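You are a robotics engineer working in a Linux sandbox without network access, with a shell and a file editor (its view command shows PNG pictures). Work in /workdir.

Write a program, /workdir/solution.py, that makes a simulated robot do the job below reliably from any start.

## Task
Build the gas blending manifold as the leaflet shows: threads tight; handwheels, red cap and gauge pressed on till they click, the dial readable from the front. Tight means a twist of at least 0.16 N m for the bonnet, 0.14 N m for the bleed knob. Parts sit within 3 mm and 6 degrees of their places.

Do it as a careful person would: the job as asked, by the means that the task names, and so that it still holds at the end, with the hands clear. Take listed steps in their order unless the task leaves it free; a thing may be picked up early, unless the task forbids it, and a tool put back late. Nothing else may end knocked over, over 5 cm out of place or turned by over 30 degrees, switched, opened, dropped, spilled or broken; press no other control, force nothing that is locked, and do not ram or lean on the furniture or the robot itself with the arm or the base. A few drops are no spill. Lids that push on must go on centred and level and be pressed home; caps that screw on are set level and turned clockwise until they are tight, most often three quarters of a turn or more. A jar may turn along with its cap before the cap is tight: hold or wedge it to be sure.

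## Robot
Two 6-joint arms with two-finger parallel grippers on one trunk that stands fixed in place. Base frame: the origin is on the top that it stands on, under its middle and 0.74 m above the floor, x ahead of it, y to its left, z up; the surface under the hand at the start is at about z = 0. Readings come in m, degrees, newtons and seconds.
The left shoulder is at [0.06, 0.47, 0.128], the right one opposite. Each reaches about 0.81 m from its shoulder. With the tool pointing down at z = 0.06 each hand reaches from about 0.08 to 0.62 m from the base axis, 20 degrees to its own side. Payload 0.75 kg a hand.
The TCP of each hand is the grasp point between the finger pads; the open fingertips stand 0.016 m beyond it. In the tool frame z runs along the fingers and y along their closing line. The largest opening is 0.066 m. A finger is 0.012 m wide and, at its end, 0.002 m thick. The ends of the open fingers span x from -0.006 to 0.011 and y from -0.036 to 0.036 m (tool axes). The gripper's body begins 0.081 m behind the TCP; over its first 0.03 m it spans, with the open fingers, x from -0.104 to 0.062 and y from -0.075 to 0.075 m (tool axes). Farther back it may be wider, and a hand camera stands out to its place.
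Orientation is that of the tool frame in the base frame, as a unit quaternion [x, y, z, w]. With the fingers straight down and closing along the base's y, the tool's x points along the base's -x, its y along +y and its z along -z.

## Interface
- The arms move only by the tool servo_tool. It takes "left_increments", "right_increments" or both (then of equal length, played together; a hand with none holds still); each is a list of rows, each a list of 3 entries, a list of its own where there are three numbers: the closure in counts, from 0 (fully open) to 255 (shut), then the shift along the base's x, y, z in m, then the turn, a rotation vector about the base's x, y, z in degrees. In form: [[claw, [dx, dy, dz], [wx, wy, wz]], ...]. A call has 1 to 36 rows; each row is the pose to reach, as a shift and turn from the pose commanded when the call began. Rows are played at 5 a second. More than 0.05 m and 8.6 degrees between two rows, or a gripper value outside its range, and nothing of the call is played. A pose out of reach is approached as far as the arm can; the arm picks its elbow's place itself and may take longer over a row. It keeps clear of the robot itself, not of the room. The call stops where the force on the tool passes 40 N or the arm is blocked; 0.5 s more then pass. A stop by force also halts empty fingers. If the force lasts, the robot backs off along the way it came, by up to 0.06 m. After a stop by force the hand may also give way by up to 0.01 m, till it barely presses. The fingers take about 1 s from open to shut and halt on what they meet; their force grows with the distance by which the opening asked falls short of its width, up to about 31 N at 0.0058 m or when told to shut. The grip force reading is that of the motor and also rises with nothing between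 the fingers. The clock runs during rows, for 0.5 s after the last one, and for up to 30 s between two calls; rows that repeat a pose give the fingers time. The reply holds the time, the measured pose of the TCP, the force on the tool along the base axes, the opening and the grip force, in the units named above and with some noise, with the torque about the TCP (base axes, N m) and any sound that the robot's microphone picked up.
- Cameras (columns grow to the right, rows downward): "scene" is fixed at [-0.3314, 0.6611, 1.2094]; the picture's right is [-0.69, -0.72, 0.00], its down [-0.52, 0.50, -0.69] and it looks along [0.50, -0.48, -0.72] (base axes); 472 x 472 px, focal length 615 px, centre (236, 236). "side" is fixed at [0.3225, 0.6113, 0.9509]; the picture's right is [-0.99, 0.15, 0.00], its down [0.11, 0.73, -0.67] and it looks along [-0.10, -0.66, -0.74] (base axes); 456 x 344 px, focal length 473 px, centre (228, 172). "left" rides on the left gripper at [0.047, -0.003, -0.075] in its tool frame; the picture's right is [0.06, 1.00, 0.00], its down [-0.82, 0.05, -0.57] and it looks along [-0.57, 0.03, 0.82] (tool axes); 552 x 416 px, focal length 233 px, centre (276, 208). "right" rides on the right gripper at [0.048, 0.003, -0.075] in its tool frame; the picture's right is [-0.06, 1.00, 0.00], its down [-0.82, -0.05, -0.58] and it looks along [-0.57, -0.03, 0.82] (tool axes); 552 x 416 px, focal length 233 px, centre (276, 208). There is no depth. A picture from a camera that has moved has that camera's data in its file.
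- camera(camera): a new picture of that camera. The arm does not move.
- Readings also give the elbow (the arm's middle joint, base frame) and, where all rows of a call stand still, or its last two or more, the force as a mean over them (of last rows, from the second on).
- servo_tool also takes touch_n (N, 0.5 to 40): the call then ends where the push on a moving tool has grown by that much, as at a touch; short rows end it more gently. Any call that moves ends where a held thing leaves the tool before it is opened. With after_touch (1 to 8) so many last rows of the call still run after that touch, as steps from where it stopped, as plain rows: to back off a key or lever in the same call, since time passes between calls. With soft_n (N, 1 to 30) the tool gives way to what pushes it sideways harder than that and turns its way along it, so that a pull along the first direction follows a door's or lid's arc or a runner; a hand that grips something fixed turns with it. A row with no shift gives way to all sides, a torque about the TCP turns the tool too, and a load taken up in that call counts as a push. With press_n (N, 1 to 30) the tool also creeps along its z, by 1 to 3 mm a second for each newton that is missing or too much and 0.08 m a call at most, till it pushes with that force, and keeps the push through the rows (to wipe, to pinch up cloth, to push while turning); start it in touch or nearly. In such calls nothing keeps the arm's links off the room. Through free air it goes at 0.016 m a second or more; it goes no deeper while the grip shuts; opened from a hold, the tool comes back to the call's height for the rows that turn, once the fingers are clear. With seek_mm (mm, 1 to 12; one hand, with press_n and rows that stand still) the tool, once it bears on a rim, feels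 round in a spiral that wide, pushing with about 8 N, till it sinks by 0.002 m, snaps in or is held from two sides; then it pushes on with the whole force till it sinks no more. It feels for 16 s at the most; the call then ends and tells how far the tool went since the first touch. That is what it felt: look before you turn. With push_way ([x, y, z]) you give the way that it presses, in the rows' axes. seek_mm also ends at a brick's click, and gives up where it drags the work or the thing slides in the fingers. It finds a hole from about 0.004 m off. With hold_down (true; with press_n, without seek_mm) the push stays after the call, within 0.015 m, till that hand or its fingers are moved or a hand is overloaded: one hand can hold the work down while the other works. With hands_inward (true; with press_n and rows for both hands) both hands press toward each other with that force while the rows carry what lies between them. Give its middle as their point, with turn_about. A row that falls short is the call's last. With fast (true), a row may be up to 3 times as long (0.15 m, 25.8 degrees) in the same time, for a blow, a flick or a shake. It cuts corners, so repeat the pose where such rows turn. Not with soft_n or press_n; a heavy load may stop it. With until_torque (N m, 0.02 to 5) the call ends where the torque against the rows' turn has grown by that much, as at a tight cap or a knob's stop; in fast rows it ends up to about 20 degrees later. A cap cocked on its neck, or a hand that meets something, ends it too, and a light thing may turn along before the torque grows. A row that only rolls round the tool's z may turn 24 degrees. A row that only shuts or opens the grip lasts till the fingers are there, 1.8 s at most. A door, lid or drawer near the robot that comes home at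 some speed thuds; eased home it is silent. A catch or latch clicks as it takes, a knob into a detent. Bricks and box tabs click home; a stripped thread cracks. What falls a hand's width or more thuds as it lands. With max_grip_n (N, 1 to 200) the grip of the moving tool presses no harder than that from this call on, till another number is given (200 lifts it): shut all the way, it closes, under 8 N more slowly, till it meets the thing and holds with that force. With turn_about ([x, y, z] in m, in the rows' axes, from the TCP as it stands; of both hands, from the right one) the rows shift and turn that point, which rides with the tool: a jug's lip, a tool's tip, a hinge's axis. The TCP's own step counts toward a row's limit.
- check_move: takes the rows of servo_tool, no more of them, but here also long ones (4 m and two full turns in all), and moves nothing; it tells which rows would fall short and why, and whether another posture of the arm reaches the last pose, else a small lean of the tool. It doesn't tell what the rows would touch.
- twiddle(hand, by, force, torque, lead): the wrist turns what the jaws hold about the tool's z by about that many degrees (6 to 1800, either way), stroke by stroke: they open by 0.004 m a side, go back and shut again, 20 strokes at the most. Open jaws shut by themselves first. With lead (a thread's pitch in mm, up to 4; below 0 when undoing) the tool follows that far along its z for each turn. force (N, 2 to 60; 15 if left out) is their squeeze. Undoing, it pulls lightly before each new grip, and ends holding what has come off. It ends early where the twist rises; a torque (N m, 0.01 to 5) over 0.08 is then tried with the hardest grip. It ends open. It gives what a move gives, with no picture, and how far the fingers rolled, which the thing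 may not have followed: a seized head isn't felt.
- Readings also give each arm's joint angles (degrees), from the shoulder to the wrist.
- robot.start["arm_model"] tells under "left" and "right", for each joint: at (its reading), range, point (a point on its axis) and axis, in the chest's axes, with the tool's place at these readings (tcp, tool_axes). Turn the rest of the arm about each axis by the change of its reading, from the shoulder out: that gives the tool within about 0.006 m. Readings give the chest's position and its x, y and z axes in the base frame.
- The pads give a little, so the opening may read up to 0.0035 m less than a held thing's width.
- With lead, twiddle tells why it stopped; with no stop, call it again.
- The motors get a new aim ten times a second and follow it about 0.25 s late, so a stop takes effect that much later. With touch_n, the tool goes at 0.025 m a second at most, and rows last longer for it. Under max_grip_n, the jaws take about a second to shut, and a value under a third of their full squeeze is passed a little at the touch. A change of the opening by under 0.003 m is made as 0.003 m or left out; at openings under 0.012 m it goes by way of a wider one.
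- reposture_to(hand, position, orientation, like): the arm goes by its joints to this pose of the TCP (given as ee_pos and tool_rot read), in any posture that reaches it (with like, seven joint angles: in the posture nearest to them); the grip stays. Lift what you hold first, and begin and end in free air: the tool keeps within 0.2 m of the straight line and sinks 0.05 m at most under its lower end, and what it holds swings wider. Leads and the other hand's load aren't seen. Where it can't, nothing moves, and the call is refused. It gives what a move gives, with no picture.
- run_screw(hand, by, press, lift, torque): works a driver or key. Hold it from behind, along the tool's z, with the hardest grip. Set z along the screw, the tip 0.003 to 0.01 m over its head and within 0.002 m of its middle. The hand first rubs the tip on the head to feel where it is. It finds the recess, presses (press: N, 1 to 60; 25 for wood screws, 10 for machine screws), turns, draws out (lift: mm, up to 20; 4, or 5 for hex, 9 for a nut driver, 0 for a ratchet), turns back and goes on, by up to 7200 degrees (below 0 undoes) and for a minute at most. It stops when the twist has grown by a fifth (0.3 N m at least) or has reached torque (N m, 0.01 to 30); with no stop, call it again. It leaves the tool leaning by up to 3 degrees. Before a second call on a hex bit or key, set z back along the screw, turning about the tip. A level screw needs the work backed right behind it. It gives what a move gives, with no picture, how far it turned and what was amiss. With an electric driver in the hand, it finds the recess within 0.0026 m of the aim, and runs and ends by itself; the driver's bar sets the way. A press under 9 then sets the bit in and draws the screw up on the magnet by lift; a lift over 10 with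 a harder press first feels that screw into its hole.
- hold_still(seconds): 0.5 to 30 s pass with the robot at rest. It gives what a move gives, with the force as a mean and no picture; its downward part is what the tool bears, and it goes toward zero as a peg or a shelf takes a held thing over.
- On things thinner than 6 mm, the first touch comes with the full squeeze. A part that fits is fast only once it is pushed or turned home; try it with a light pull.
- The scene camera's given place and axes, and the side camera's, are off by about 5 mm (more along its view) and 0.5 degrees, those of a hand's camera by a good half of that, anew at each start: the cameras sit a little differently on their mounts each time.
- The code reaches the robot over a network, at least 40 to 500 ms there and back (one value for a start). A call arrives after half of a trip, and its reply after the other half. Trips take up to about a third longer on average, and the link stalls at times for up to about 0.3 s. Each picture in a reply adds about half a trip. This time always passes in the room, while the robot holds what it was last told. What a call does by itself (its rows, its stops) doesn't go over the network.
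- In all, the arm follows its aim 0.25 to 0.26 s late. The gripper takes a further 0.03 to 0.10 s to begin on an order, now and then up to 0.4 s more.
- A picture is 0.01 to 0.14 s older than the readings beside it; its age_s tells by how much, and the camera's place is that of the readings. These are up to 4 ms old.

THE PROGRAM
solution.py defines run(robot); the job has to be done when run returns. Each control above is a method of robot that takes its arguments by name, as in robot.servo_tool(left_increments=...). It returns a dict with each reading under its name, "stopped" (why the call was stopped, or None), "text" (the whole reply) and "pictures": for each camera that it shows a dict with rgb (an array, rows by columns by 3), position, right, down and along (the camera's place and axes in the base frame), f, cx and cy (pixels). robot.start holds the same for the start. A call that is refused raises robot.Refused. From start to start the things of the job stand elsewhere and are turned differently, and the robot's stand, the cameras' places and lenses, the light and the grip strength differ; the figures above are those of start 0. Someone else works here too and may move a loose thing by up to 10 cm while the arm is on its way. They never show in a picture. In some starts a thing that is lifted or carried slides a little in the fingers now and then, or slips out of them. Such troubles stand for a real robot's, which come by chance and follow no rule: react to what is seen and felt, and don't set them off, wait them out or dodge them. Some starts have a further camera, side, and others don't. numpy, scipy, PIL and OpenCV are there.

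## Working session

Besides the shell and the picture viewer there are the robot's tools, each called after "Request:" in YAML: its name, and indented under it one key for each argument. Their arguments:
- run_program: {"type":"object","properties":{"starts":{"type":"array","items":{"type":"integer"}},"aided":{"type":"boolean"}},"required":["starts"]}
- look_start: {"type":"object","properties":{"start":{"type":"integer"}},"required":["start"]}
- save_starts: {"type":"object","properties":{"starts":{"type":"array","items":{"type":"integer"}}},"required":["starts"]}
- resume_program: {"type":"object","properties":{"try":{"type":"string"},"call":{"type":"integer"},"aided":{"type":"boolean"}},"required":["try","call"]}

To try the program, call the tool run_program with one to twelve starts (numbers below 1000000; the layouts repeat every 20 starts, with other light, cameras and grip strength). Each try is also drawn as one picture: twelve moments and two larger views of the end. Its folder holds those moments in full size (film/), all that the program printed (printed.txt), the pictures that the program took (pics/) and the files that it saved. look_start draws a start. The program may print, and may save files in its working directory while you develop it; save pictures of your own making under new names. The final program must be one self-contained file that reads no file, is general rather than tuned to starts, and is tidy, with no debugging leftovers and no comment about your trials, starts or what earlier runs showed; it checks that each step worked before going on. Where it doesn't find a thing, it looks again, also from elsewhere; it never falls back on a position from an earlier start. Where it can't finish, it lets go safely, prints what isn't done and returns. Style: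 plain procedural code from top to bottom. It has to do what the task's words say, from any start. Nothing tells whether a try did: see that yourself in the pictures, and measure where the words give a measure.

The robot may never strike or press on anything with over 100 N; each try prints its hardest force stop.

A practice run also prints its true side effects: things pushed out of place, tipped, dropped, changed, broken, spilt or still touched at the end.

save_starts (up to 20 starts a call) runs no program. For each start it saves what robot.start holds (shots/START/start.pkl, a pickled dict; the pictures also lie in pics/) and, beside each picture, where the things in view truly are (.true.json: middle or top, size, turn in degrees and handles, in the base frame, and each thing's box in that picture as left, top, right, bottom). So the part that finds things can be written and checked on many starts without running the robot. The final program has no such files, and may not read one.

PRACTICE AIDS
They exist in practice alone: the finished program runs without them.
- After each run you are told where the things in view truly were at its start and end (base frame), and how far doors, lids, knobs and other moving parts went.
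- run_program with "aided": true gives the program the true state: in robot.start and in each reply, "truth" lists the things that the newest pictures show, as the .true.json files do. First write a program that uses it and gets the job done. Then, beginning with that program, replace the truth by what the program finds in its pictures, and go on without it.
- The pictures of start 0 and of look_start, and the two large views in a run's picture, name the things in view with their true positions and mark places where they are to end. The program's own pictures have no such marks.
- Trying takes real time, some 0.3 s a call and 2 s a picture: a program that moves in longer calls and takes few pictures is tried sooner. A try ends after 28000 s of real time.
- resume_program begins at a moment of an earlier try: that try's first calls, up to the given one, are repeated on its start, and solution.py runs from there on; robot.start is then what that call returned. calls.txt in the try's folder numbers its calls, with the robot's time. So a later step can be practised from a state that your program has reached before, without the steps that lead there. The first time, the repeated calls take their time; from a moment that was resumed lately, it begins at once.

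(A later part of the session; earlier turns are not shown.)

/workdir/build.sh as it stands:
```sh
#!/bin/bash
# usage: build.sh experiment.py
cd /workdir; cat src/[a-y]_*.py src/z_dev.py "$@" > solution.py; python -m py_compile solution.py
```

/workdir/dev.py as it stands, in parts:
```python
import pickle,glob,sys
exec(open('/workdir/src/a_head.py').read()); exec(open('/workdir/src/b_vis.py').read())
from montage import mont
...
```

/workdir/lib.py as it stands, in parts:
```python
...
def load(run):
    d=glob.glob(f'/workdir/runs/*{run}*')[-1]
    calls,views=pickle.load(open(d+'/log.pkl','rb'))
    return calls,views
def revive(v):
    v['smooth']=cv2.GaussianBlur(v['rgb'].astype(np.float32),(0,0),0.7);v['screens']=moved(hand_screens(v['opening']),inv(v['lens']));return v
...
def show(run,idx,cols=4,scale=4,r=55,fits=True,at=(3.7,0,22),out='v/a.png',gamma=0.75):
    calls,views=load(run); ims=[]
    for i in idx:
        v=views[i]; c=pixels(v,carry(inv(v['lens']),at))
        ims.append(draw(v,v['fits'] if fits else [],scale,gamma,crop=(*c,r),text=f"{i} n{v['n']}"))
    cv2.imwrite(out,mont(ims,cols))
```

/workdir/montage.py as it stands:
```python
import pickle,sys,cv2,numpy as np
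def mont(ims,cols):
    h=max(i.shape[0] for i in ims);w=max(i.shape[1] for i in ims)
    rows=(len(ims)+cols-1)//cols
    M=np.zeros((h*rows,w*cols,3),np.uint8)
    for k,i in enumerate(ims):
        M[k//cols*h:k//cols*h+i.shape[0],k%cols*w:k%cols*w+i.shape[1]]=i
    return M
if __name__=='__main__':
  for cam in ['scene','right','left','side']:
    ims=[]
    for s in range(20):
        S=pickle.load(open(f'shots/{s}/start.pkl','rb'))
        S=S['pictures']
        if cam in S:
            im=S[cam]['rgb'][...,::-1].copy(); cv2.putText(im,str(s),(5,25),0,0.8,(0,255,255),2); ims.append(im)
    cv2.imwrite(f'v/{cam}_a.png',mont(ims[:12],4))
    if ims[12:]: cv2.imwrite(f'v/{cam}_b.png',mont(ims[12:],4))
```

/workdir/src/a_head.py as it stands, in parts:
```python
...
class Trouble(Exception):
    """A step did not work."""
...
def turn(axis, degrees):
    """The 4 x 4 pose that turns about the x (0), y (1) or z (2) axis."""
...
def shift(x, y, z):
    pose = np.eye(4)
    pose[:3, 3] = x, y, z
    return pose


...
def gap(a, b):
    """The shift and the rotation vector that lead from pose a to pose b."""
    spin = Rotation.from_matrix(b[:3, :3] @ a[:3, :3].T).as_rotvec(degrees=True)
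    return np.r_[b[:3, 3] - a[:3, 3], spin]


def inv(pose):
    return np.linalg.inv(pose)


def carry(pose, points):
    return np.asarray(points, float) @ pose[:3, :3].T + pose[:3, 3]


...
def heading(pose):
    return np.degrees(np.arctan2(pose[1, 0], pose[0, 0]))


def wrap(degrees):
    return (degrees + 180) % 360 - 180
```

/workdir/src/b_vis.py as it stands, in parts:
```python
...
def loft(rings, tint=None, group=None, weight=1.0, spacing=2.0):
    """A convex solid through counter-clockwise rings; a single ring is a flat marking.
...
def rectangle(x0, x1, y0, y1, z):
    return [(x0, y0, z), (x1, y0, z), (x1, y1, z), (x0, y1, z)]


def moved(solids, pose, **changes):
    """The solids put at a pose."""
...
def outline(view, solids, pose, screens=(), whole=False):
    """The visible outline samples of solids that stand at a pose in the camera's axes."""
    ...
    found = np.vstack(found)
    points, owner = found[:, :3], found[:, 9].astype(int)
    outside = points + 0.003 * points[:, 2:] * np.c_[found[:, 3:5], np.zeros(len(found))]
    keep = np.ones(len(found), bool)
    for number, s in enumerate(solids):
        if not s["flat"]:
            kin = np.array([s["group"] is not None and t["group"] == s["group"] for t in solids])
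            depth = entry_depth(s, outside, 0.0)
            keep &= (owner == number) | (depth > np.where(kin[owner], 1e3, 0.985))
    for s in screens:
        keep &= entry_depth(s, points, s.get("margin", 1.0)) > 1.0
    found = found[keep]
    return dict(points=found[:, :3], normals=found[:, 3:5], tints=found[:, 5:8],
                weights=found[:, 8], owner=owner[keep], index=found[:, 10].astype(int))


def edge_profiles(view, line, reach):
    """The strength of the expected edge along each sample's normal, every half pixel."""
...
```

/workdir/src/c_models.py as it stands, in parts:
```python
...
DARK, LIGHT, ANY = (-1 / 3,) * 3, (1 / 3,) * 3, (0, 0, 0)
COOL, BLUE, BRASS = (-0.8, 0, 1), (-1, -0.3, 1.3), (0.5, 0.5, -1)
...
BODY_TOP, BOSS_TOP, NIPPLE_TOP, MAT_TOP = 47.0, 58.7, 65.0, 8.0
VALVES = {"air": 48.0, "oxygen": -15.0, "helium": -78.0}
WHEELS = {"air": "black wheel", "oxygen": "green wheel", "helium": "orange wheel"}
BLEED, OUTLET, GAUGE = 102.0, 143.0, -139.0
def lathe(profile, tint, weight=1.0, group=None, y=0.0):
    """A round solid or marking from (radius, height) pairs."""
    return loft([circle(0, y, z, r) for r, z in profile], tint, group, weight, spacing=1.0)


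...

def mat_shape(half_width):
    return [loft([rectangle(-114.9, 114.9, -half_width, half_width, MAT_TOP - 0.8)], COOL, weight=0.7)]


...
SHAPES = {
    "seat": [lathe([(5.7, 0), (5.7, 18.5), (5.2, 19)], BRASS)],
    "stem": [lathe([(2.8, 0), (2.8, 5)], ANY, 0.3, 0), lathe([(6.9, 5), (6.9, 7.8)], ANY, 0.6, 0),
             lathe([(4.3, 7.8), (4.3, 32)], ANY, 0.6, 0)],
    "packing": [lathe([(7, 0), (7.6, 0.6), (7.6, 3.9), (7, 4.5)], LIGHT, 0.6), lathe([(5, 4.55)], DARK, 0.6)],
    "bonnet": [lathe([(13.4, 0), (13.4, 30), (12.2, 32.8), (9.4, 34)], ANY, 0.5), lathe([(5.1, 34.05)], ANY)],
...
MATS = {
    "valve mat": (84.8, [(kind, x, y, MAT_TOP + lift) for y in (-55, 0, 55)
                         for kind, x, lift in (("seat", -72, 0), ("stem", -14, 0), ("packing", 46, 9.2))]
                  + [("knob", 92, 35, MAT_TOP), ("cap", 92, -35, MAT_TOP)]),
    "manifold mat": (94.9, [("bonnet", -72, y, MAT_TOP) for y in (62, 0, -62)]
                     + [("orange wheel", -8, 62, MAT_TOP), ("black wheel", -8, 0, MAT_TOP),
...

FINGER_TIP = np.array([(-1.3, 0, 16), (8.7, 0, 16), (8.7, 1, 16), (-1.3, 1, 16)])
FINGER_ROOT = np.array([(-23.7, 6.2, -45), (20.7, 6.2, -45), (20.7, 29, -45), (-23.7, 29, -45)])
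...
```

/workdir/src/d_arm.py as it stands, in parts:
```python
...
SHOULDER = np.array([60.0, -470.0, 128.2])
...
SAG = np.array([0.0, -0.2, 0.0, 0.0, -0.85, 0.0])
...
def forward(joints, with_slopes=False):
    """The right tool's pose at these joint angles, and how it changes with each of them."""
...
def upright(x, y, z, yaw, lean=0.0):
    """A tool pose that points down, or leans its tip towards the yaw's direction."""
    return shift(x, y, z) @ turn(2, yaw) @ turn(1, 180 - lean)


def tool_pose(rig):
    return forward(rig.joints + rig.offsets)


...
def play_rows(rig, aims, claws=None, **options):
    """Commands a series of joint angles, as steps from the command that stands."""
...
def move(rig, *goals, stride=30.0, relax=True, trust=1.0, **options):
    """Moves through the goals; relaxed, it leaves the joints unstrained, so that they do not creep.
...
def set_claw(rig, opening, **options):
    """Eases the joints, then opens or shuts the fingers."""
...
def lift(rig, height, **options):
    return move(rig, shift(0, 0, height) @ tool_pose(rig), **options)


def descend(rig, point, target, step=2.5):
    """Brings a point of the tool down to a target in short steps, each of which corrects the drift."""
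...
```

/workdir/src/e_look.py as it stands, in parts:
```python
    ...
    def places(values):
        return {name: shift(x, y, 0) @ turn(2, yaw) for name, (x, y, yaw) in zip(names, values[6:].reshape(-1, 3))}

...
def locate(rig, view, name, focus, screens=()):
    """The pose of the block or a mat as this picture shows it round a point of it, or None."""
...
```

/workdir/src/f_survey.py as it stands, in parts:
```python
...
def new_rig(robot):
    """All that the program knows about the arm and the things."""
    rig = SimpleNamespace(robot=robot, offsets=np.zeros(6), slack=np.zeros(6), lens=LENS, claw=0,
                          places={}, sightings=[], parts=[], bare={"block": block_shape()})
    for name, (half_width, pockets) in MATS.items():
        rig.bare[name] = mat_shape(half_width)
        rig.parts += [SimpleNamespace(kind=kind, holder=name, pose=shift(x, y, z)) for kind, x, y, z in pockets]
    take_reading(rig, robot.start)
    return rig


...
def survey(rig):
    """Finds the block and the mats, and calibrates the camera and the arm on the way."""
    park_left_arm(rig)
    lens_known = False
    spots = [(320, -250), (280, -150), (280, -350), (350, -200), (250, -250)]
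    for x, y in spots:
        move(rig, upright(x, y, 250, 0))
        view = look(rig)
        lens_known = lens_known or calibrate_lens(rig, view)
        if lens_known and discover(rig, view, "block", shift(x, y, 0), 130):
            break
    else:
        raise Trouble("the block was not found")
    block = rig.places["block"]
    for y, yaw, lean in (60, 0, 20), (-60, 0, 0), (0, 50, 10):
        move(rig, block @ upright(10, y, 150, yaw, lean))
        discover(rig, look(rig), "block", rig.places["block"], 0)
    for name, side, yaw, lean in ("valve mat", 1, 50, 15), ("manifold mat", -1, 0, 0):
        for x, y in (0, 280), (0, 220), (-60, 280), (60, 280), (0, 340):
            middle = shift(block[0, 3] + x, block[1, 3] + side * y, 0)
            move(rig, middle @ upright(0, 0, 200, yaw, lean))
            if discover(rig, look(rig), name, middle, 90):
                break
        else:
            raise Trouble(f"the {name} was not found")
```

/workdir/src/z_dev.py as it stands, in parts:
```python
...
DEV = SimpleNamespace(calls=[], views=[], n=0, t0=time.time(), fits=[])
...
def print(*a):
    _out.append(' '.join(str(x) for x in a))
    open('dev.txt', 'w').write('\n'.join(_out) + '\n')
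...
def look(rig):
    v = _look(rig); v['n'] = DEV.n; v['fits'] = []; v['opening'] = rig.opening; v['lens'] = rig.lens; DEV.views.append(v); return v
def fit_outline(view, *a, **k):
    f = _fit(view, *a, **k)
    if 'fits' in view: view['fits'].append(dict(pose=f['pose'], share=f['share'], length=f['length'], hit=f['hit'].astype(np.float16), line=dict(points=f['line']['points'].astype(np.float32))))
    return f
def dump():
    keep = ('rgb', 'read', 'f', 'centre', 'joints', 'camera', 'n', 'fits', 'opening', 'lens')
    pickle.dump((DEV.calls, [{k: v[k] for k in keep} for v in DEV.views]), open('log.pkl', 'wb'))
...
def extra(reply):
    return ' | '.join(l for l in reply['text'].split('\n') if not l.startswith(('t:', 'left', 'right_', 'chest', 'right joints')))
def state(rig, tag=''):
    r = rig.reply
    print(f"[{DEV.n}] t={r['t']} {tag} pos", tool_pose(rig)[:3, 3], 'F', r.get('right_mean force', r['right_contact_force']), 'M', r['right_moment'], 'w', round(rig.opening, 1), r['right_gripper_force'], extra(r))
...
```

View /workdir/v/a.png

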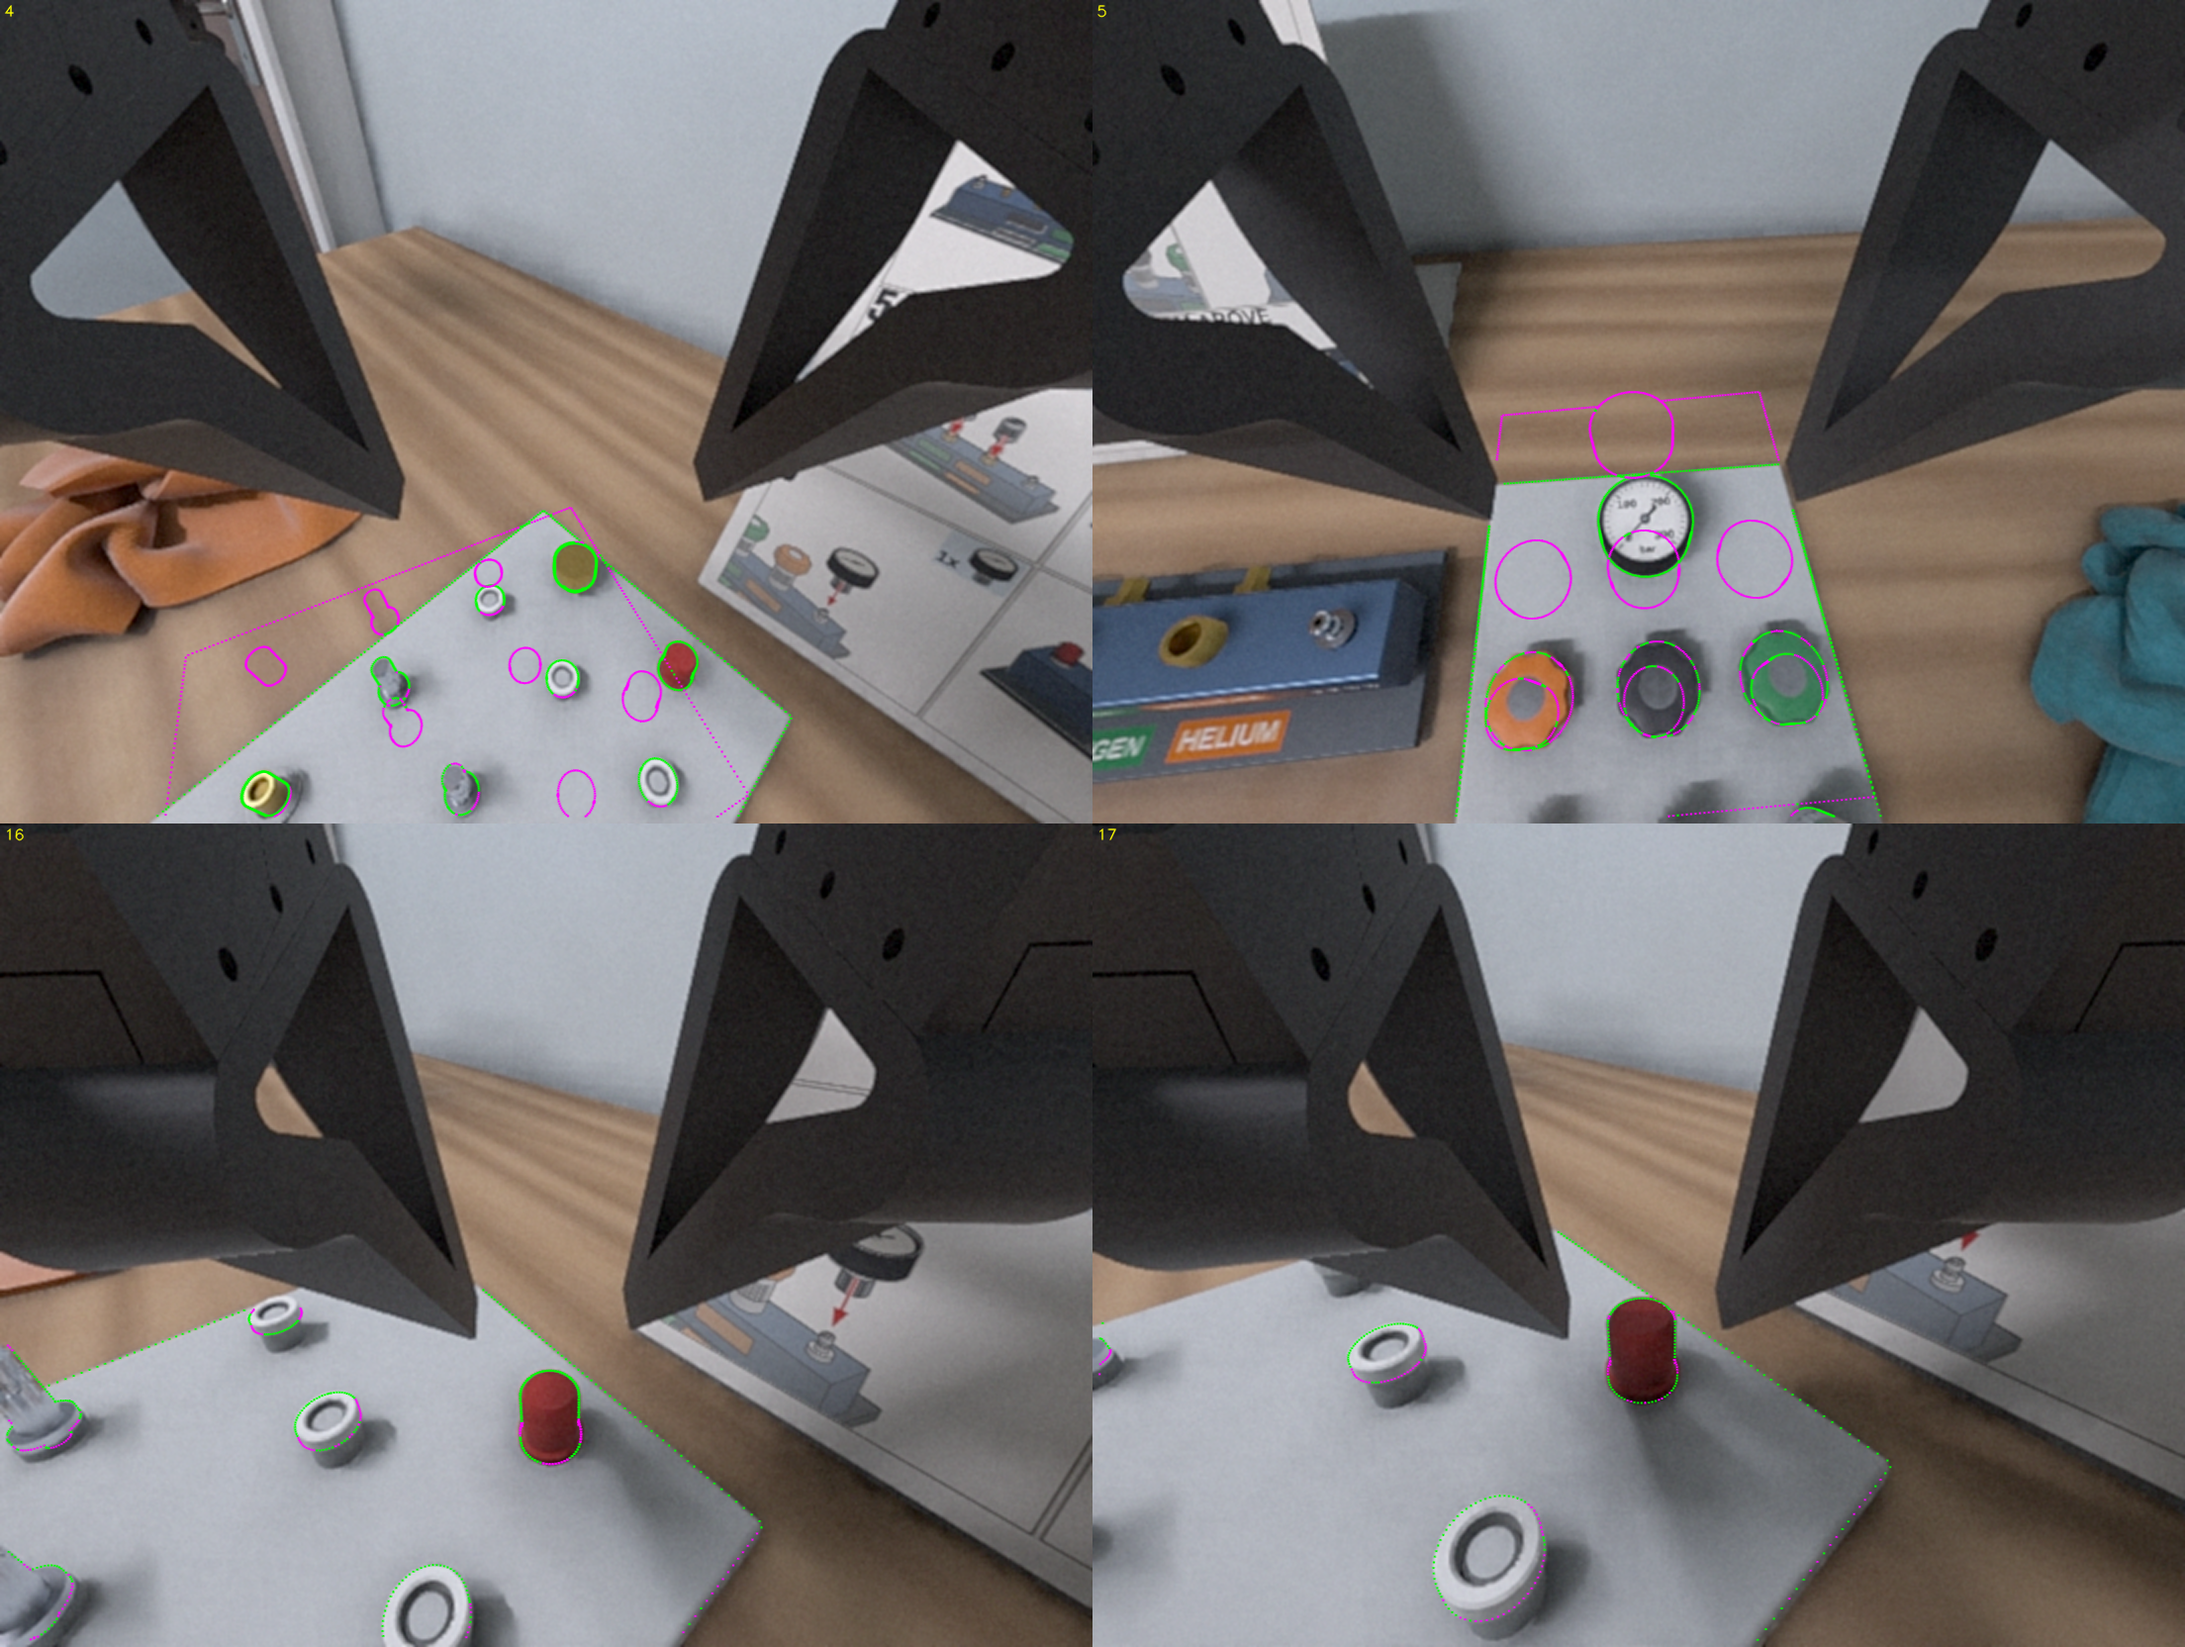

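```bash
cd /workdir && python - <<'E'
from lib import *
import os
for r in ('010_start1','010_start2','011_start1','012_start1'):
    calls,views=load(r); print(r,len(views))
os.system("grep -h 'view' runs/010_start2/dev.txt | cut -c1-150 | head -40")
E
```

```text
   line_up 0 view 7 share 0.7 err [ 0.86 -1.03 -8.49] tilt [0.07 0.09]
   line_up 1 view 8 share 0.67 err [-0.51  0.58  2.26] tilt [ 0.06 -0.13]
   line_up 2 view 9 share 0.7 err [ 0.34  0.19 -1.51] tilt [ 0.36 -0.11]
   line_up 3 view 10 share 0.67 err [ 0.81 -0.74  0.52] tilt [ 0.32 -0.03]
   gripped view 11 share 0.58 off [-0.21  0.06  0.01 -0.15 -0.28 -0.  ]
   line_up 0 view 12 share 0.91 err [ -0.49  -1.7  -17.81] tilt [1.03 1.44]
   line_up 1 view 13 share 0.88 err [-0.1  -0.16 -0.07] tilt [-1.13 -0.44]
   down view 14 0.14 [ 1.39  1.12 48.87  1.3   0.35 -0.19]
   released view 15 0.37 [-0.15  0.31 49.44  0.01  0.04 -0.  ] block [-0.67 -1.24  0.08 -0.26 -0.05 -0.17]
   line_up 0 view 17 share 0.55 err [ 0.69  0.13 -7.56] tilt [-0.52  0.24]
   line_up 1 view 18 share 0.57 err [-0.45  2.72  1.97] tilt [-0.13  0.43]
   line_up 2 view 19 share 0.54 err [ 0.63 -1.44 -0.8 ] tilt [-0.13  0.54]
   line_up 3 view 20 share 0.51 err [-0.86  0.57 -0.38] tilt [0.08 0.38]
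   gripped view 21 share 0.58 off [ 0.48 -0.74 -0.04 -0.18 -0.19 -0.  ]
   line_up 0 view 22 share 0.9 err [ -0.87   3.11 -22.36] tilt [0.95 1.38]
   line_up 1 view 23 share 0.89 err [ 0.4  -2.12  0.68] tilt [-1.13 -0.41]
   line_up 2 view 24 share 0.89 err [-0.46  0.13  0.54] tilt [-1.07 -0.22]
   line_up 3 view 25 share 0.89 err [ 1.42 -0.52  0.1 ] tilt [-0.89 -0.45]
   line_up 4 view 26 share 0.9 err [-0.2  -0.67  0.05] tilt [-0.96 -0.46]
   down view 27 0.14 [ 0.6   0.29 49.77  1.05  0.28  0.22]
   released view 28 0.35 [-0.03  0.04 49.39 -0.31 -0.14  0.  ] block [-0.2  -0.66  0.21 -0.09 -0.14 -0.1 ]
   line_up 0 view 30 share 0.69 err [-3.15  1.05 -8.19] tilt [0.06 0.05]
   line_up 1 view 31 share 0.73 err [ 1.63 -1.97  0.42] tilt [0.06 0.23]
   line_up 2 view 32 share 0.71 err [ 0.07  0.78 -0.83] tilt [0.07 0.03]
   line_up 3 view 33 share 0.7 err [ 0.86 -0.36 -0.41] tilt [0.02 0.11]
   gripped view 34 share 0.58 off [-0.05 -0.23  0.   -0.34  0.05 -0.  ]
   line_up 0 view 35 share 0.77 err [  0.01  -0.46 -19.3 ] tilt [-0.36  0.56]
   line_up 1 view 36 share 0.81 err [ 0.02 -0.09  1.13] tilt [0.24 0.07]
   line_up 2 view 37 share 0.8 err [-0.39  0.63  0.41] tilt [ 0.19 -0.14]
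   line_up 3 view 38 share 0.8 err [ 0.71 -0.36 -0.7 ] tilt [ 0.04 -0.2 ]
   line_up 4 view 39 share 0.81 err [0.3  0.45 1.63] tilt [ 0.18 -0.38]
   down view 40 0.74 [ 0.52 -0.47 63.09 -0.28  0.59 -0.18]
   released view 41 0.73 [ 0.34 -0.65 62.67 -0.48 -0.3   0.  ] block [-0.54 -1.13  0.11 -0.2   0.19 -0.06]
   line_up 0 view 43 share 0.72 err [ 2.73 -2.8  -8.04] tilt [-0.28  0.18]
   line_up 1 view 44 share 0.69 err [-0.71  3.33  0.22] tilt [0.2  0.03]
   line_up 2 view 45 share 0.7 err [-0.26 -0.78  0.6 ] tilt [ 0.43 -0.08]
   line_up 3 view 46 share 0.66 err [0.18 1.24 2.2 ] tilt [ 0.61 -0.15]
   gripped view 47 share 0.45 off [ 0.14  0.15  0.03 -0.2  -0.18 -0.  ]
   line_up 0 view 48 share 0.81 err [  0.66   1.   -23.82] tilt [-0.42  0.82]
   line_up 1 view 49 share 0.85 err [0.49 0.25 0.16] tilt [ 0.02 -0.46]
010_start1 75
010_start2 81
011_start1 44
012_start1 0
```

```bash
cd /workdir && python - <<'E'
from lib import *
show('010_start2',[7,11,13,15,30,34,36,41,56,60,62,68],cols=4,scale=4,r=55,fits=True)
E
```

```text
(no output)
```

View /workdir/v/a.png

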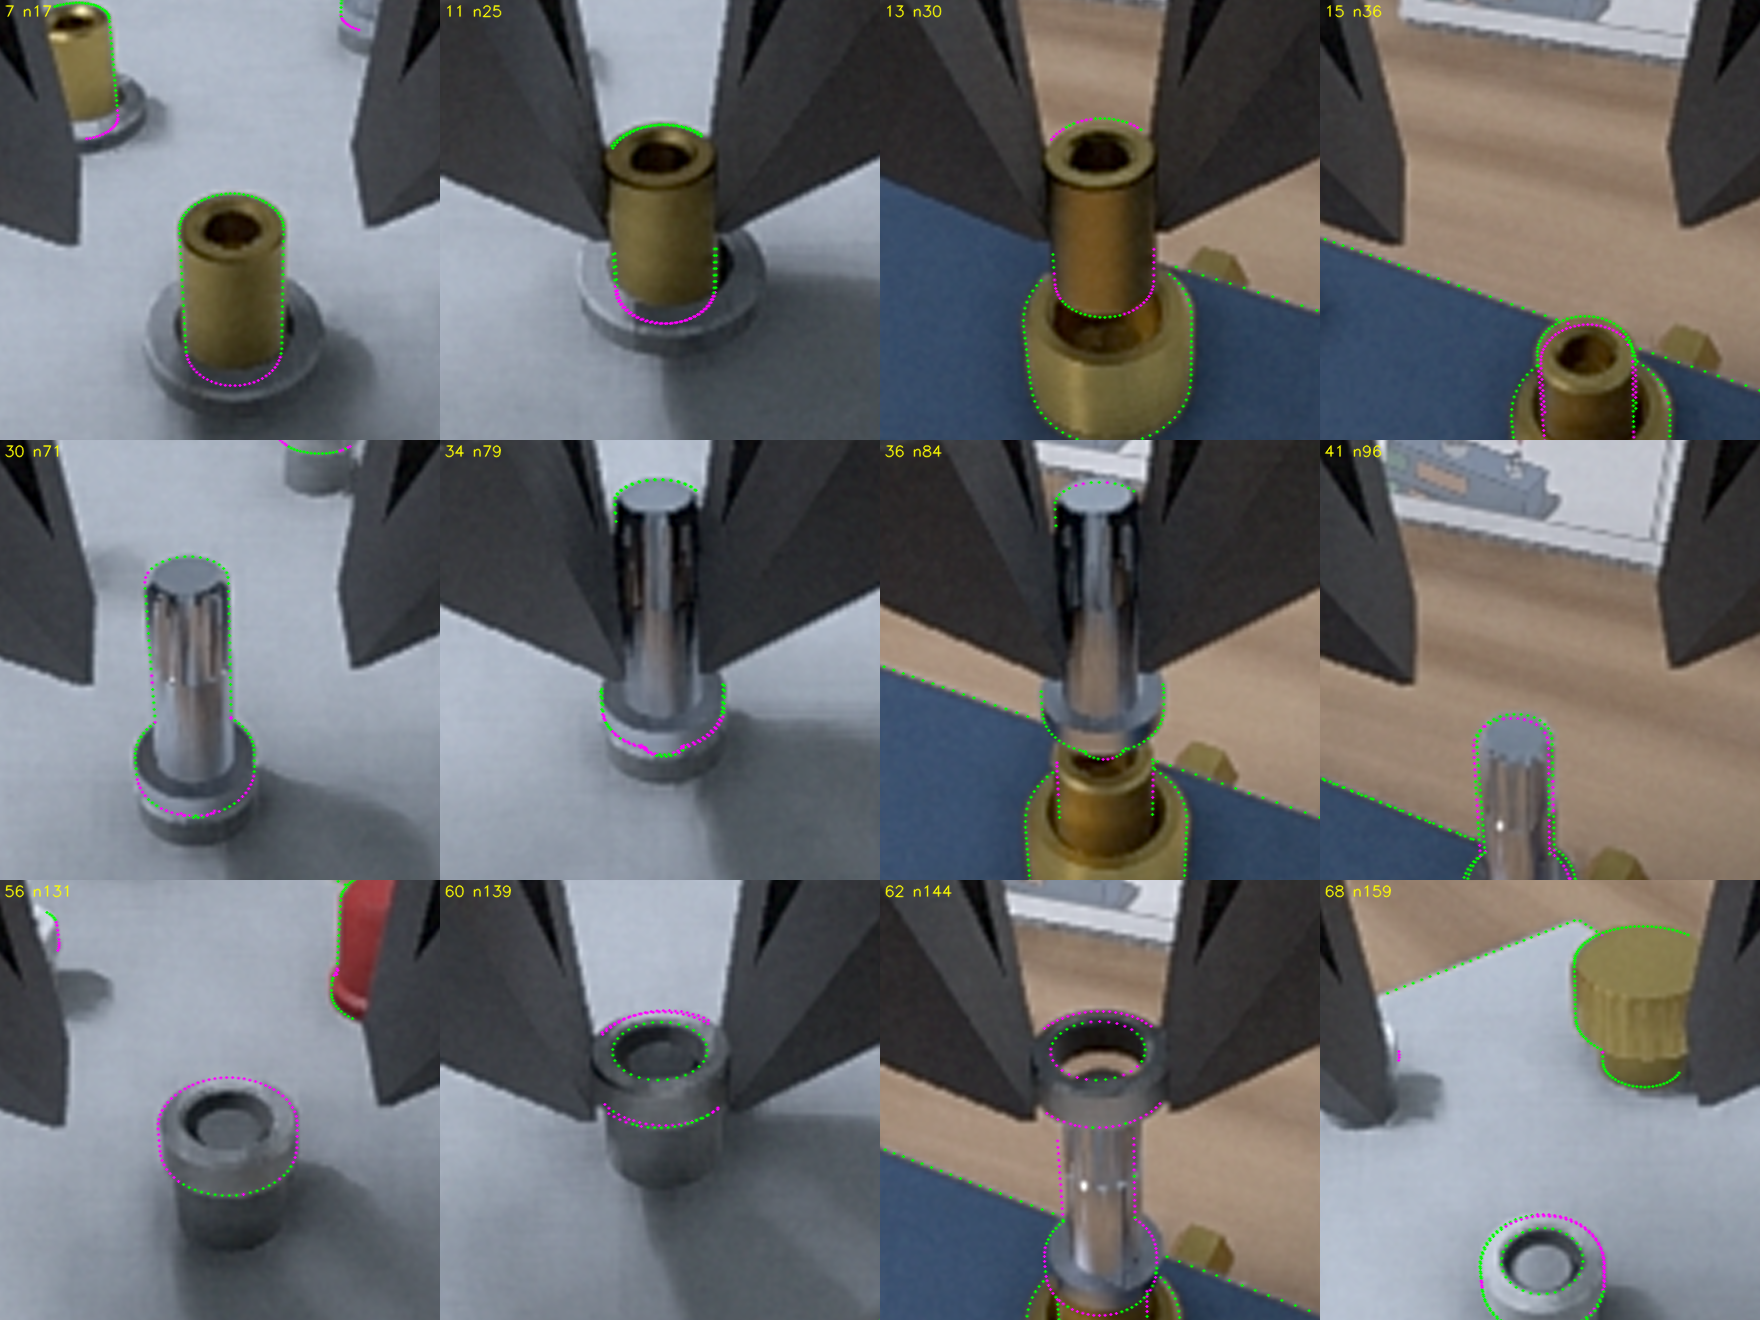

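```bash
cd /workdir && cat > t21.py <<'E'
from lib import *
from scipy.optimize import minimize
def score(views_poses, solids, reach=2, which=None):
    tot=0;n=0
    for v,pose in views_poses:
        line=outline(v,solids,pose,v['screens'])
        if which is not None:
            k=np.isin(line['owner'],which); line={a:b[k] for a,b in line.items()}
        if len(line['points'])==0: continue
        place,c=edge_profiles(v,line,reach)
        s=(c**2/(c**2+0.17**2)*np.exp(-place**2/2/0.6**2)).max(1)
        tot+=s@line['weights']; n+=line['weights'].sum()
    return tot/n
data={'seat':[], 'stem':[], 'packing':[]}
for run in ('010_start2','010_start1'):
    calls,views=load(run)
    txt=open(glob.glob(f'runs/{run}/dev.txt')[0]).read().split('\n')
    kind=None;cnt={}
    for l in txt:
        if l.startswith('pick'):
            kind=l.split()[1]; cnt[kind]=cnt.get(kind,0)+1; first=True
        elif 'line_up' in l and first:
            i=int(l.split()[3]); v=revive(views[i]); W=v['fits'][0]['pose']
            k,x,y,z=[p for p in MATS['valve mat'][1] if p[0]==kind][cnt[kind]-1]
            pose=W@shift(x,y,z)
            f=fit_outline(v,[dict(s,tint=ANY) for s in SHAPES[kind]],pose,(.5,.5,.1,.2,.2,.1),(2,2),v['screens'])
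            data[kind].append((v,f['pose'])); first=False
pickle.dump({k:[(dict(v),p) for v,p in d] for k,d in data.items()},open('/tmp/d.pkl','wb'))
def scan(kind,make,A,B,which):
    S=np.array([[score(data[kind],make(a,b),which=which) for b in B] for a in A])
    i,j=np.unravel_index(S.argmax(),S.shape); print(kind,round(A[i],2),round(B[j],2),round(S.max(),2))
scan('seat',lambda r,z:[lathe([(r,z)],DARK)],np.arange(2.5,4,.1),np.arange(18,20,.2),[0])
scan('seat',lambda r,z:[lathe([(r,z)],ANY)],np.arange(4.5,6.2,.1),np.arange(18,20,.2),[0])
scan('seat',lambda r,z:[lathe([(r,0),(r,z)],ANY)]+SHAPES['seat'],np.arange(8.5,11,.1),np.arange(2,4.5,.2),[0])
scan('stem',lambda r,z:[lathe([(r,0),(r,z)],ANY)]+SHAPES['stem'],np.arange(5,7.5,.1),np.arange(3,5.1,.4),[0])
scan('packing',lambda r,z:[lathe([(r,-9.2+z),(r,0)],ANY)]+SHAPES['packing'],np.arange(5,7.5,.1),np.arange(-1,1.1,.2),[0])
scan('packing',lambda r,z:[lathe([(r,z)],DARK)],np.arange(4.2,6,.1),np.arange(3.5,5.1,.2),[0])
scan('packing',lambda r,c:[lathe([(r-c,0),(r,c),(r,4.5-c),(r-c,4.5)],ANY)],np.arange(7,8.1,.1),np.arange(0.1,1.6,.2),[0])
E
python t21.py
```

```text
seat 3.1 18.0 0.88
seat 6.0 18.2 0.75
seat 10.5 3.4 0.49
stem 7.0 5.0 0.53
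packing 6.2 -0.0 0.54
packing 5.0 4.5 0.71
packing 7.5 0.3 0.43
```

```bash
cd /workdir && python - <<'E'
import re
p='src/c_models.py'; s=open(p).read()
s=s.replace('''    "seat": [lathe([(5.7, 0), (5.7, 18.5), (5.2, 19)], BRASS)],''','''    "seat": [lathe([(5.8, 0), (5.8, 18.3), (5.2, 19)], ANY), lathe([(3.1, 18.2)], DARK)],''')
s=s.replace('''[lathe([(7, 0), (7.6, 0.6), (7.6, 3.9), (7, 4.5)], LIGHT, 0.6), lathe([(5, 4.55)], DARK, 0.6)]''','''[lathe([(7.1, 0), (7.5, 0.4), (7.5, 4.1), (7.1, 4.5)], ANY, 0.8), lathe([(5, 4.55)], DARK)]''')
s=s.replace('''def mat_shape(half_width):
    return [loft([rectangle(-114.9, 114.9, -half_width, half_width, MAT_TOP - 0.8)], COOL, weight=0.7)]
''','''def mat_shape(half_width, pockets):
    """An empty mat with the nests that hold its smallest parts."""
    solids = [loft([rectangle(-114.9, 114.9, -half_width, half_width, MAT_TOP - 0.8)], COOL, weight=0.7)]
    for kind, x, y, _ in pockets:
        if kind in NESTS:
            radius, height = NESTS[kind]
            solids += moved([lathe([(radius, 0), (radius, height)], ANY, 0.4)], shift(x, y, MAT_TOP))
    return solids
''')
s=s.replace('''FINGER_TIP = np''','''NESTS = {"seat": (10.5, 3.4), "stem": (7.0, 5.0), "packing": (6.2, 9.2)}

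FINGER_TIP = np''',1)
open(p,'w').write(s)
p='src/b_vis.py'; s=open(p).read()
s=s.replace("1e3, 0.985","1e3, 0.975"); open(p,'w').write(s)
p='src/f_survey.py'; s=open(p).read()
s=s.replace("mat_shape(half_width)","mat_shape(half_width, pockets)"); open(p,'w').write(s)
E
cat > src/g_hand.py <<'E'


# ---------------------------------------------------------------- taking and placing parts

# For each kind of part: the width and the height at which the fingers' ends grip it, and the tool's lean.
GRIPS = {"seat": (11.4, 14.0, 30), "stem": (8.6, 16.0, 30), "packing": (15.2, 0.5, 30), "bonnet": (26.8, 18.0, 0),
         "black wheel": (39.5, 6.0, 0), "green wheel": (39.5, 6.0, 0), "orange wheel": (39.5, 6.0, 0),
         "knob": (23.6, 15.0, 30), "cap": (15.0, 11.0, 30), "gauge": (49.4, 30.0, 0)}

# For each kind of part, the height of its foot: where it meets the block, where it is set down and where it ends.
HEIGHTS = {"seat": (58.7, 48.7, 48.7), "stem": (67.7, 63.2, 63.2), "packing": (95.2, 71.0, 71.0),
           "bonnet": (95.2, 51.8, 47.0), "black wheel": (95.2, 83.4, 82.5), "green wheel": (95.2, 83.4, 82.5),
           "orange wheel": (95.2, 83.4, 82.5), "knob": (58.5, 54.4, 47.0), "cap": (65.0, 53.0, 52.0),
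           "gauge": (65.0, 53.0, 52.0)}
CARRY_HEIGHT = 125.0


def grip_pose(kind, yaw, lean=None):
    """The tool's pose in the axes of the part that it grips."""
    _, height, usual = GRIPS[kind]
    lean = usual if lean is None else lean
    return upright(0, 0, height, yaw, lean) @ shift(-1.0 if kind in ("bonnet", "knob") and not lean else -3.7, 0, -16)


def part_screens(rig, view, part):
    pose = inv(rig.lens) @ part.pose
    return moved(SHAPES[part.kind], pose, margin=1.5)


def sight(rig, name, focus):
    """A new picture, and the pose of the block or a mat in it."""
    view = look(rig)
    held = [part for part in rig.parts if part.holder == "hand"]
    screens = [s for part in held for s in moved(SHAPES[part.kind], inv(rig.lens) @ part.pose, margin=1.5)]
    pose = locate(rig, view, name, focus, screens)
    if pose is None:
        raise Trouble(f"the {name} is not where it was")
    note('sight', name, f"{view['fits'][-1]['share']:.2f}/{view['fits'][-1]['length']:.0f}", gap(rig.places[name] @ shift(*focus), pose @ shift(*focus))) #dev
    return view, pose


def fit_part(view, kind, pose, spread, reaches=(4, 2, 2), screens=()):
    """Fits a part's outline, starting from a pose in the base frame."""
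    fit = fit_outline(view, SHAPES[kind], inv(view["camera"]) @ pose, spread, reaches,
                      view["screens"] + list(screens), (0, 0, GRIPS[kind][1]))
    note('  fit', kind, f"{fit['share']:.2f}/{fit['length']:.0f}", gap(np.eye(4), inv(pose @ shift(0, 0, GRIPS[kind][1])) @ view["camera"] @ fit["pose"] @ shift(0, 0, GRIPS[kind][1]))) #dev
    return view["camera"] @ fit["pose"], fit["share"]


def bare_screens(rig, view, name, pose):
    """What of the block or a mat hides a part that stands in it."""
    return moved([s for s in rig.bare[name] if not s["flat"]], inv(view["camera"]) @ pose, margin=0.0)


def pick(rig, part, yaw):
    name, (width, _, lean) = part.holder, GRIPS[part.kind]
    spot = rig.places[name] @ part.pose
    if lean:
        yaw = np.degrees(np.arctan2(*(spot[:2, 3] - SHOULDER[:2])[::-1])) - heading(spot)
    grip = grip_pose(part.kind, yaw)
    rig.claw = round(255 * (1 - min(66, width + 18) / 66))
    move(rig, shift(0, 0, CARRY_HEIGHT - spot[2, 3]) @ spot @ grip, shift(0, 0, 40) @ spot @ grip)
    for height in 40, 9:
        view, place = sight(rig, name, part.pose[:3, 3])
        spot, share = fit_part(view, part.kind, place @ part.pose, (1, 1, 0.1, 0.5, 0.5, 0.1),
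                               screens=bare_screens(rig, view, name, place))
        if share < 0.35:
            raise Trouble(f"the {part.kind} is not where it was")
        if height > 9:
            move(rig, shift(0, 0, 9) @ spot @ grip, stride=10, relax=False)
    descend(rig, inv(grip)[:3, 3], spot[:3, 3])
    note('before close', gap(spot @ grip, tool_pose(rig))) #dev
    set_claw(rig, 0)
    state(rig, 'closed') #dev
    if abs(rig.opening - width + 1) > 3:
        raise Trouble(f"the {part.kind} was not gripped")
    view = look(rig)
    guess = inv(tool_pose(rig)) @ spot
    guess[1, 3] = 0 if not lean else guess[1, 3]
    pose, share = fit_part(view, part.kind, tool_pose(rig) @ guess, (1, 1, 0.3, 2, 2, 0.1), screens=bare_screens(rig, view, name, place))
    part.holder, part.pose = "hand", inv(tool_pose(rig)) @ pose @ turn(2, yaw)
    note('in hand', gap(np.eye(4), grip_pose(part.kind, 0) @ part.pose)) #dev
    move(rig, shift(0, 0, 15) @ tool_pose(rig), shift(0, 0, CARRY_HEIGHT - spot[2, 3]) @ tool_pose(rig), stride=15)
    state(rig, 'lifted') #dev
    check_hold(rig, part)


def check_hold(rig, part):
    if rig.opening < GRIPS[part.kind][0] - 4.5:
        raise Trouble(f"the {part.kind} slipped out")


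def hover(rig, part, y, yaw):
    """Brings the held part over its place, and gives the block's pose as seen from there."""
    mouth = HEIGHTS[part.kind][0]
    block, target = rig.places["block"], shift(0, y, mouth) @ turn(2, yaw)
    move(rig, *[block @ shift(0, 0, z) @ target @ inv(part.pose) for z in (CARRY_HEIGHT + 5 - mouth, 25)])
    check_hold(rig, part)
    view, block = sight(rig, "block", target[:3, 3])
    fit_part(view, part.kind, tool_pose(rig) @ part.pose, (0.7, 0.7, 1.5, 2, 2, 0.1)) #dev
    move(rig, block @ shift(0, 0, 11) @ target @ inv(part.pose), stride=5, relax=False)
    view, block = sight(rig, "block", target[:3, 3])
    fit_part(view, part.kind, tool_pose(rig) @ part.pose, (0.7, 0.7, 1.5, 2, 2, 0.1)) #dev
    return block


def lower(rig, part, axis, low):
    """Lowers the held part along an axis till it is borne or low enough, and gives its height."""
    def foot():
        return (inv(axis) @ tool_pose(rig) @ part.pose)[:3, 3]

    stalls = 0
    for _ in range(40):
        before = foot()
        if before[2] < low + 0.7 or stalls == 2:
            break
        step = min(2.5, before[2] - low)
        way = axis[:3, :3] @ [-before[0], -before[1], -step]
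        reply = move(rig, shift(*way) @ tool_pose(rig), relax=False, trust=0.3)
        stalled = before[2] - foot()[2] < 0.4 * step
        stalls = stalls + 1 + (reply["right_contact_force"][2] > 7) * (stalls == 0) if stalled else 0
        note('  down', foot(), reply['right_contact_force'], extra(reply)) #dev
    return foot()[2]


def press(rig, part, axis, most=40):
    """Pushes the held part down harder and harder till it clicks."""
    stiffness = np.radians([43, 285, 227, 10, 37, 10])
    start = rig.joints
    torques = np.degrees(forward(start + rig.offsets, True)[1][2]) * -1e-3
    for force in range(8, most + 1, 4):
        aim = start + torques * force / stiffness
        reply = play_rows(rig, [aim] * 3)
        rig.slack = aim - rig.joints
        note('  push', force, gap(axis, tool_pose(rig) @ part.pose), reply.get('right_mean force'), round(rig.opening, 1), extra(reply)) #dev
        if "heard" in reply["text"]:
            return True
        if reply["stopped"]:
            rig.slack = -SAG
            break
    return False


def screw(rig, part, axis, foot, middle, half, pitch):
    """Turns a part stroke by stroke till it is tight, and gives the degrees turned."""
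    def yaw():
        return middle + wrap(heading(inv(axis) @ tool_pose(rig)) - 180 - middle)

    total = 0.0
    for _ in range(45):
        if rig.claw == 255:
            before, by = rig.joints[5], yaw() - middle + half
            reply = move(rig, *[shift(0, 0, -k) @ tool_pose(rig) @ turn(2, by * k) for k in (0.5, 1)],
                         relax=False, trust=0, until_torque=0.15)
            note(f'  turned {total + rig.joints[5] - before:.0f}', (inv(axis) @ tool_pose(rig) @ inv(grip_pose(part.kind, 0, 0)))[:3, 3], reply['right_contact_force'], reply['right_moment'], round(rig.opening, 1), extra(reply)) #dev
            for _ in range(14 if reply["stopped"] else 0):
                aim = rig.joints + rig.slack + [0, 0, 0, 0, 0, 1.2]
                reply = play_rows(rig, [aim])
                rig.slack = aim - rig.joints
                note(f'  tighten {total + rig.joints[5] - before:.1f}', reply['right_moment'], extra(reply)) #dev
                if reply["right_moment"][2] > 0.27:
                    return total + rig.joints[5] - before
            total += rig.joints[5] - before
            set_claw(rig, GRIPS[part.kind][0] + 14)
        start, level = yaw(), axis @ shift(0, 0, foot - pitch * total / 360)
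        move(rig, *[level @ grip_pose(part.kind, start + (middle + half - start) * k, 0) for k in (0.5, 1)], fast=True)
        set_claw(rig, 0)
    raise Trouble(f"the {part.kind} does not get tight")


def check_place(rig, part):
    view, block = sight(rig, "block", part.pose[:3, 3])
    fit_part(view, part.kind, block @ part.pose, (0.7, 0.7, 3, 2, 2, 0.1), (8, 4, 2), bare_screens(rig, view, "block", block))
    return block


def mount(rig, kind, y):
    part = next(part for part in rig.parts if part.kind == kind and part.holder in MATS)
    width, _, lean = GRIPS[kind]
    mouth, rest, home = HEIGHTS[kind]
    yaw = 90 if kind == "gauge" else 30 if lean else 0
    pick(rig, part, yaw)
    if kind == "bonnet":
        yaw = 30 + 105
    block = hover(rig, part, y, yaw)
    axis = block @ shift(0, y, 0)
    descend(rig, part.pose[:3, 3], carry(axis, (0, 0, mouth + 1.5)))
    loose = kind in ("seat", "stem", "packing")
    height = lower(rig, part, axis, rest + 0.5 if loose else rest - 4)
    if height > rest + 2.5 and kind not in ("cap", "gauge"):
        raise Trouble(f"the {kind} does not go in")
    if kind == "knob":
        set_claw(rig, width + 16)
        part.holder, part.pose = "block", shift(0, y, height)
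        lift(rig, 50)
        block = check_place(rig, part)
        for z in 50, 6:
            move(rig, block @ shift(0, 0, z) @ part.pose @ grip_pose(kind, 90, 0), stride=15)
            block = check_place(rig, part)
        screw(rig, part, block @ shift(0, y, 0), rest, 90, 45, 1.25)
    elif kind == "bonnet":
        screw(rig, part, axis, rest, 30, 105, 1.6)
    elif not loose:
        sight(rig, "block", (0, y, 60)) #dev
        if not press(rig, part, axis):
            note('NO CLICK') #dev
        home = (inv(axis) @ tool_pose(rig) @ part.pose)[2, 3] if kind in ("cap", "gauge") else home #dev
    set_claw(rig, width + 16)
    part.holder, part.pose = "block", shift(0, y, home)
    lift(rig, 35, stride=12)
    check_place(rig, part)
    lift(rig, max(5, CARRY_HEIGHT - home - 35))


STEPS = ([(kind, y) for kind in ("seat", "stem", "packing", "bonnet") for y in VALVES.values()]
         + [(WHEELS[gas], y) for gas, y in VALVES.items()] + [("knob", BLEED), ("cap", OUTLET), ("gauge", GAUGE)])
E
cat >> src/z_dev.py <<'E'
def note(*a):
    print(f'[{DEV.n} v{len(DEV.views) - 1}]', *a)
def truth(rig, word='', camera='right'):
    r = rig.robot.camera(camera=camera)
    if camera != 'right' and camera in r['pictures']:
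        cv2.imwrite(f'{camera}_{DEV.n}.png', np.asarray(r['pictures'][camera]['rgb'])[..., ::-1])
    return [(t['name'], t['centre'], t['yaw'], t['tilt']) for t in r.get('truth', []) if word in str(t)]
E
cat > x9.py <<'E'
def main(robot):
    rig = new_rig(robot)
    survey(rig)
    for kind, y in STEPS[-2:]:
        note('=====', kind, y)
        try:
            mount(rig, kind, y)
        except Trouble as t:
            note('TROUBLE', t); set_claw(rig, 66); lift(rig, 80)
        note(truth(rig, kind))
E
./build.sh x9.py
```

```text
(no output)
```

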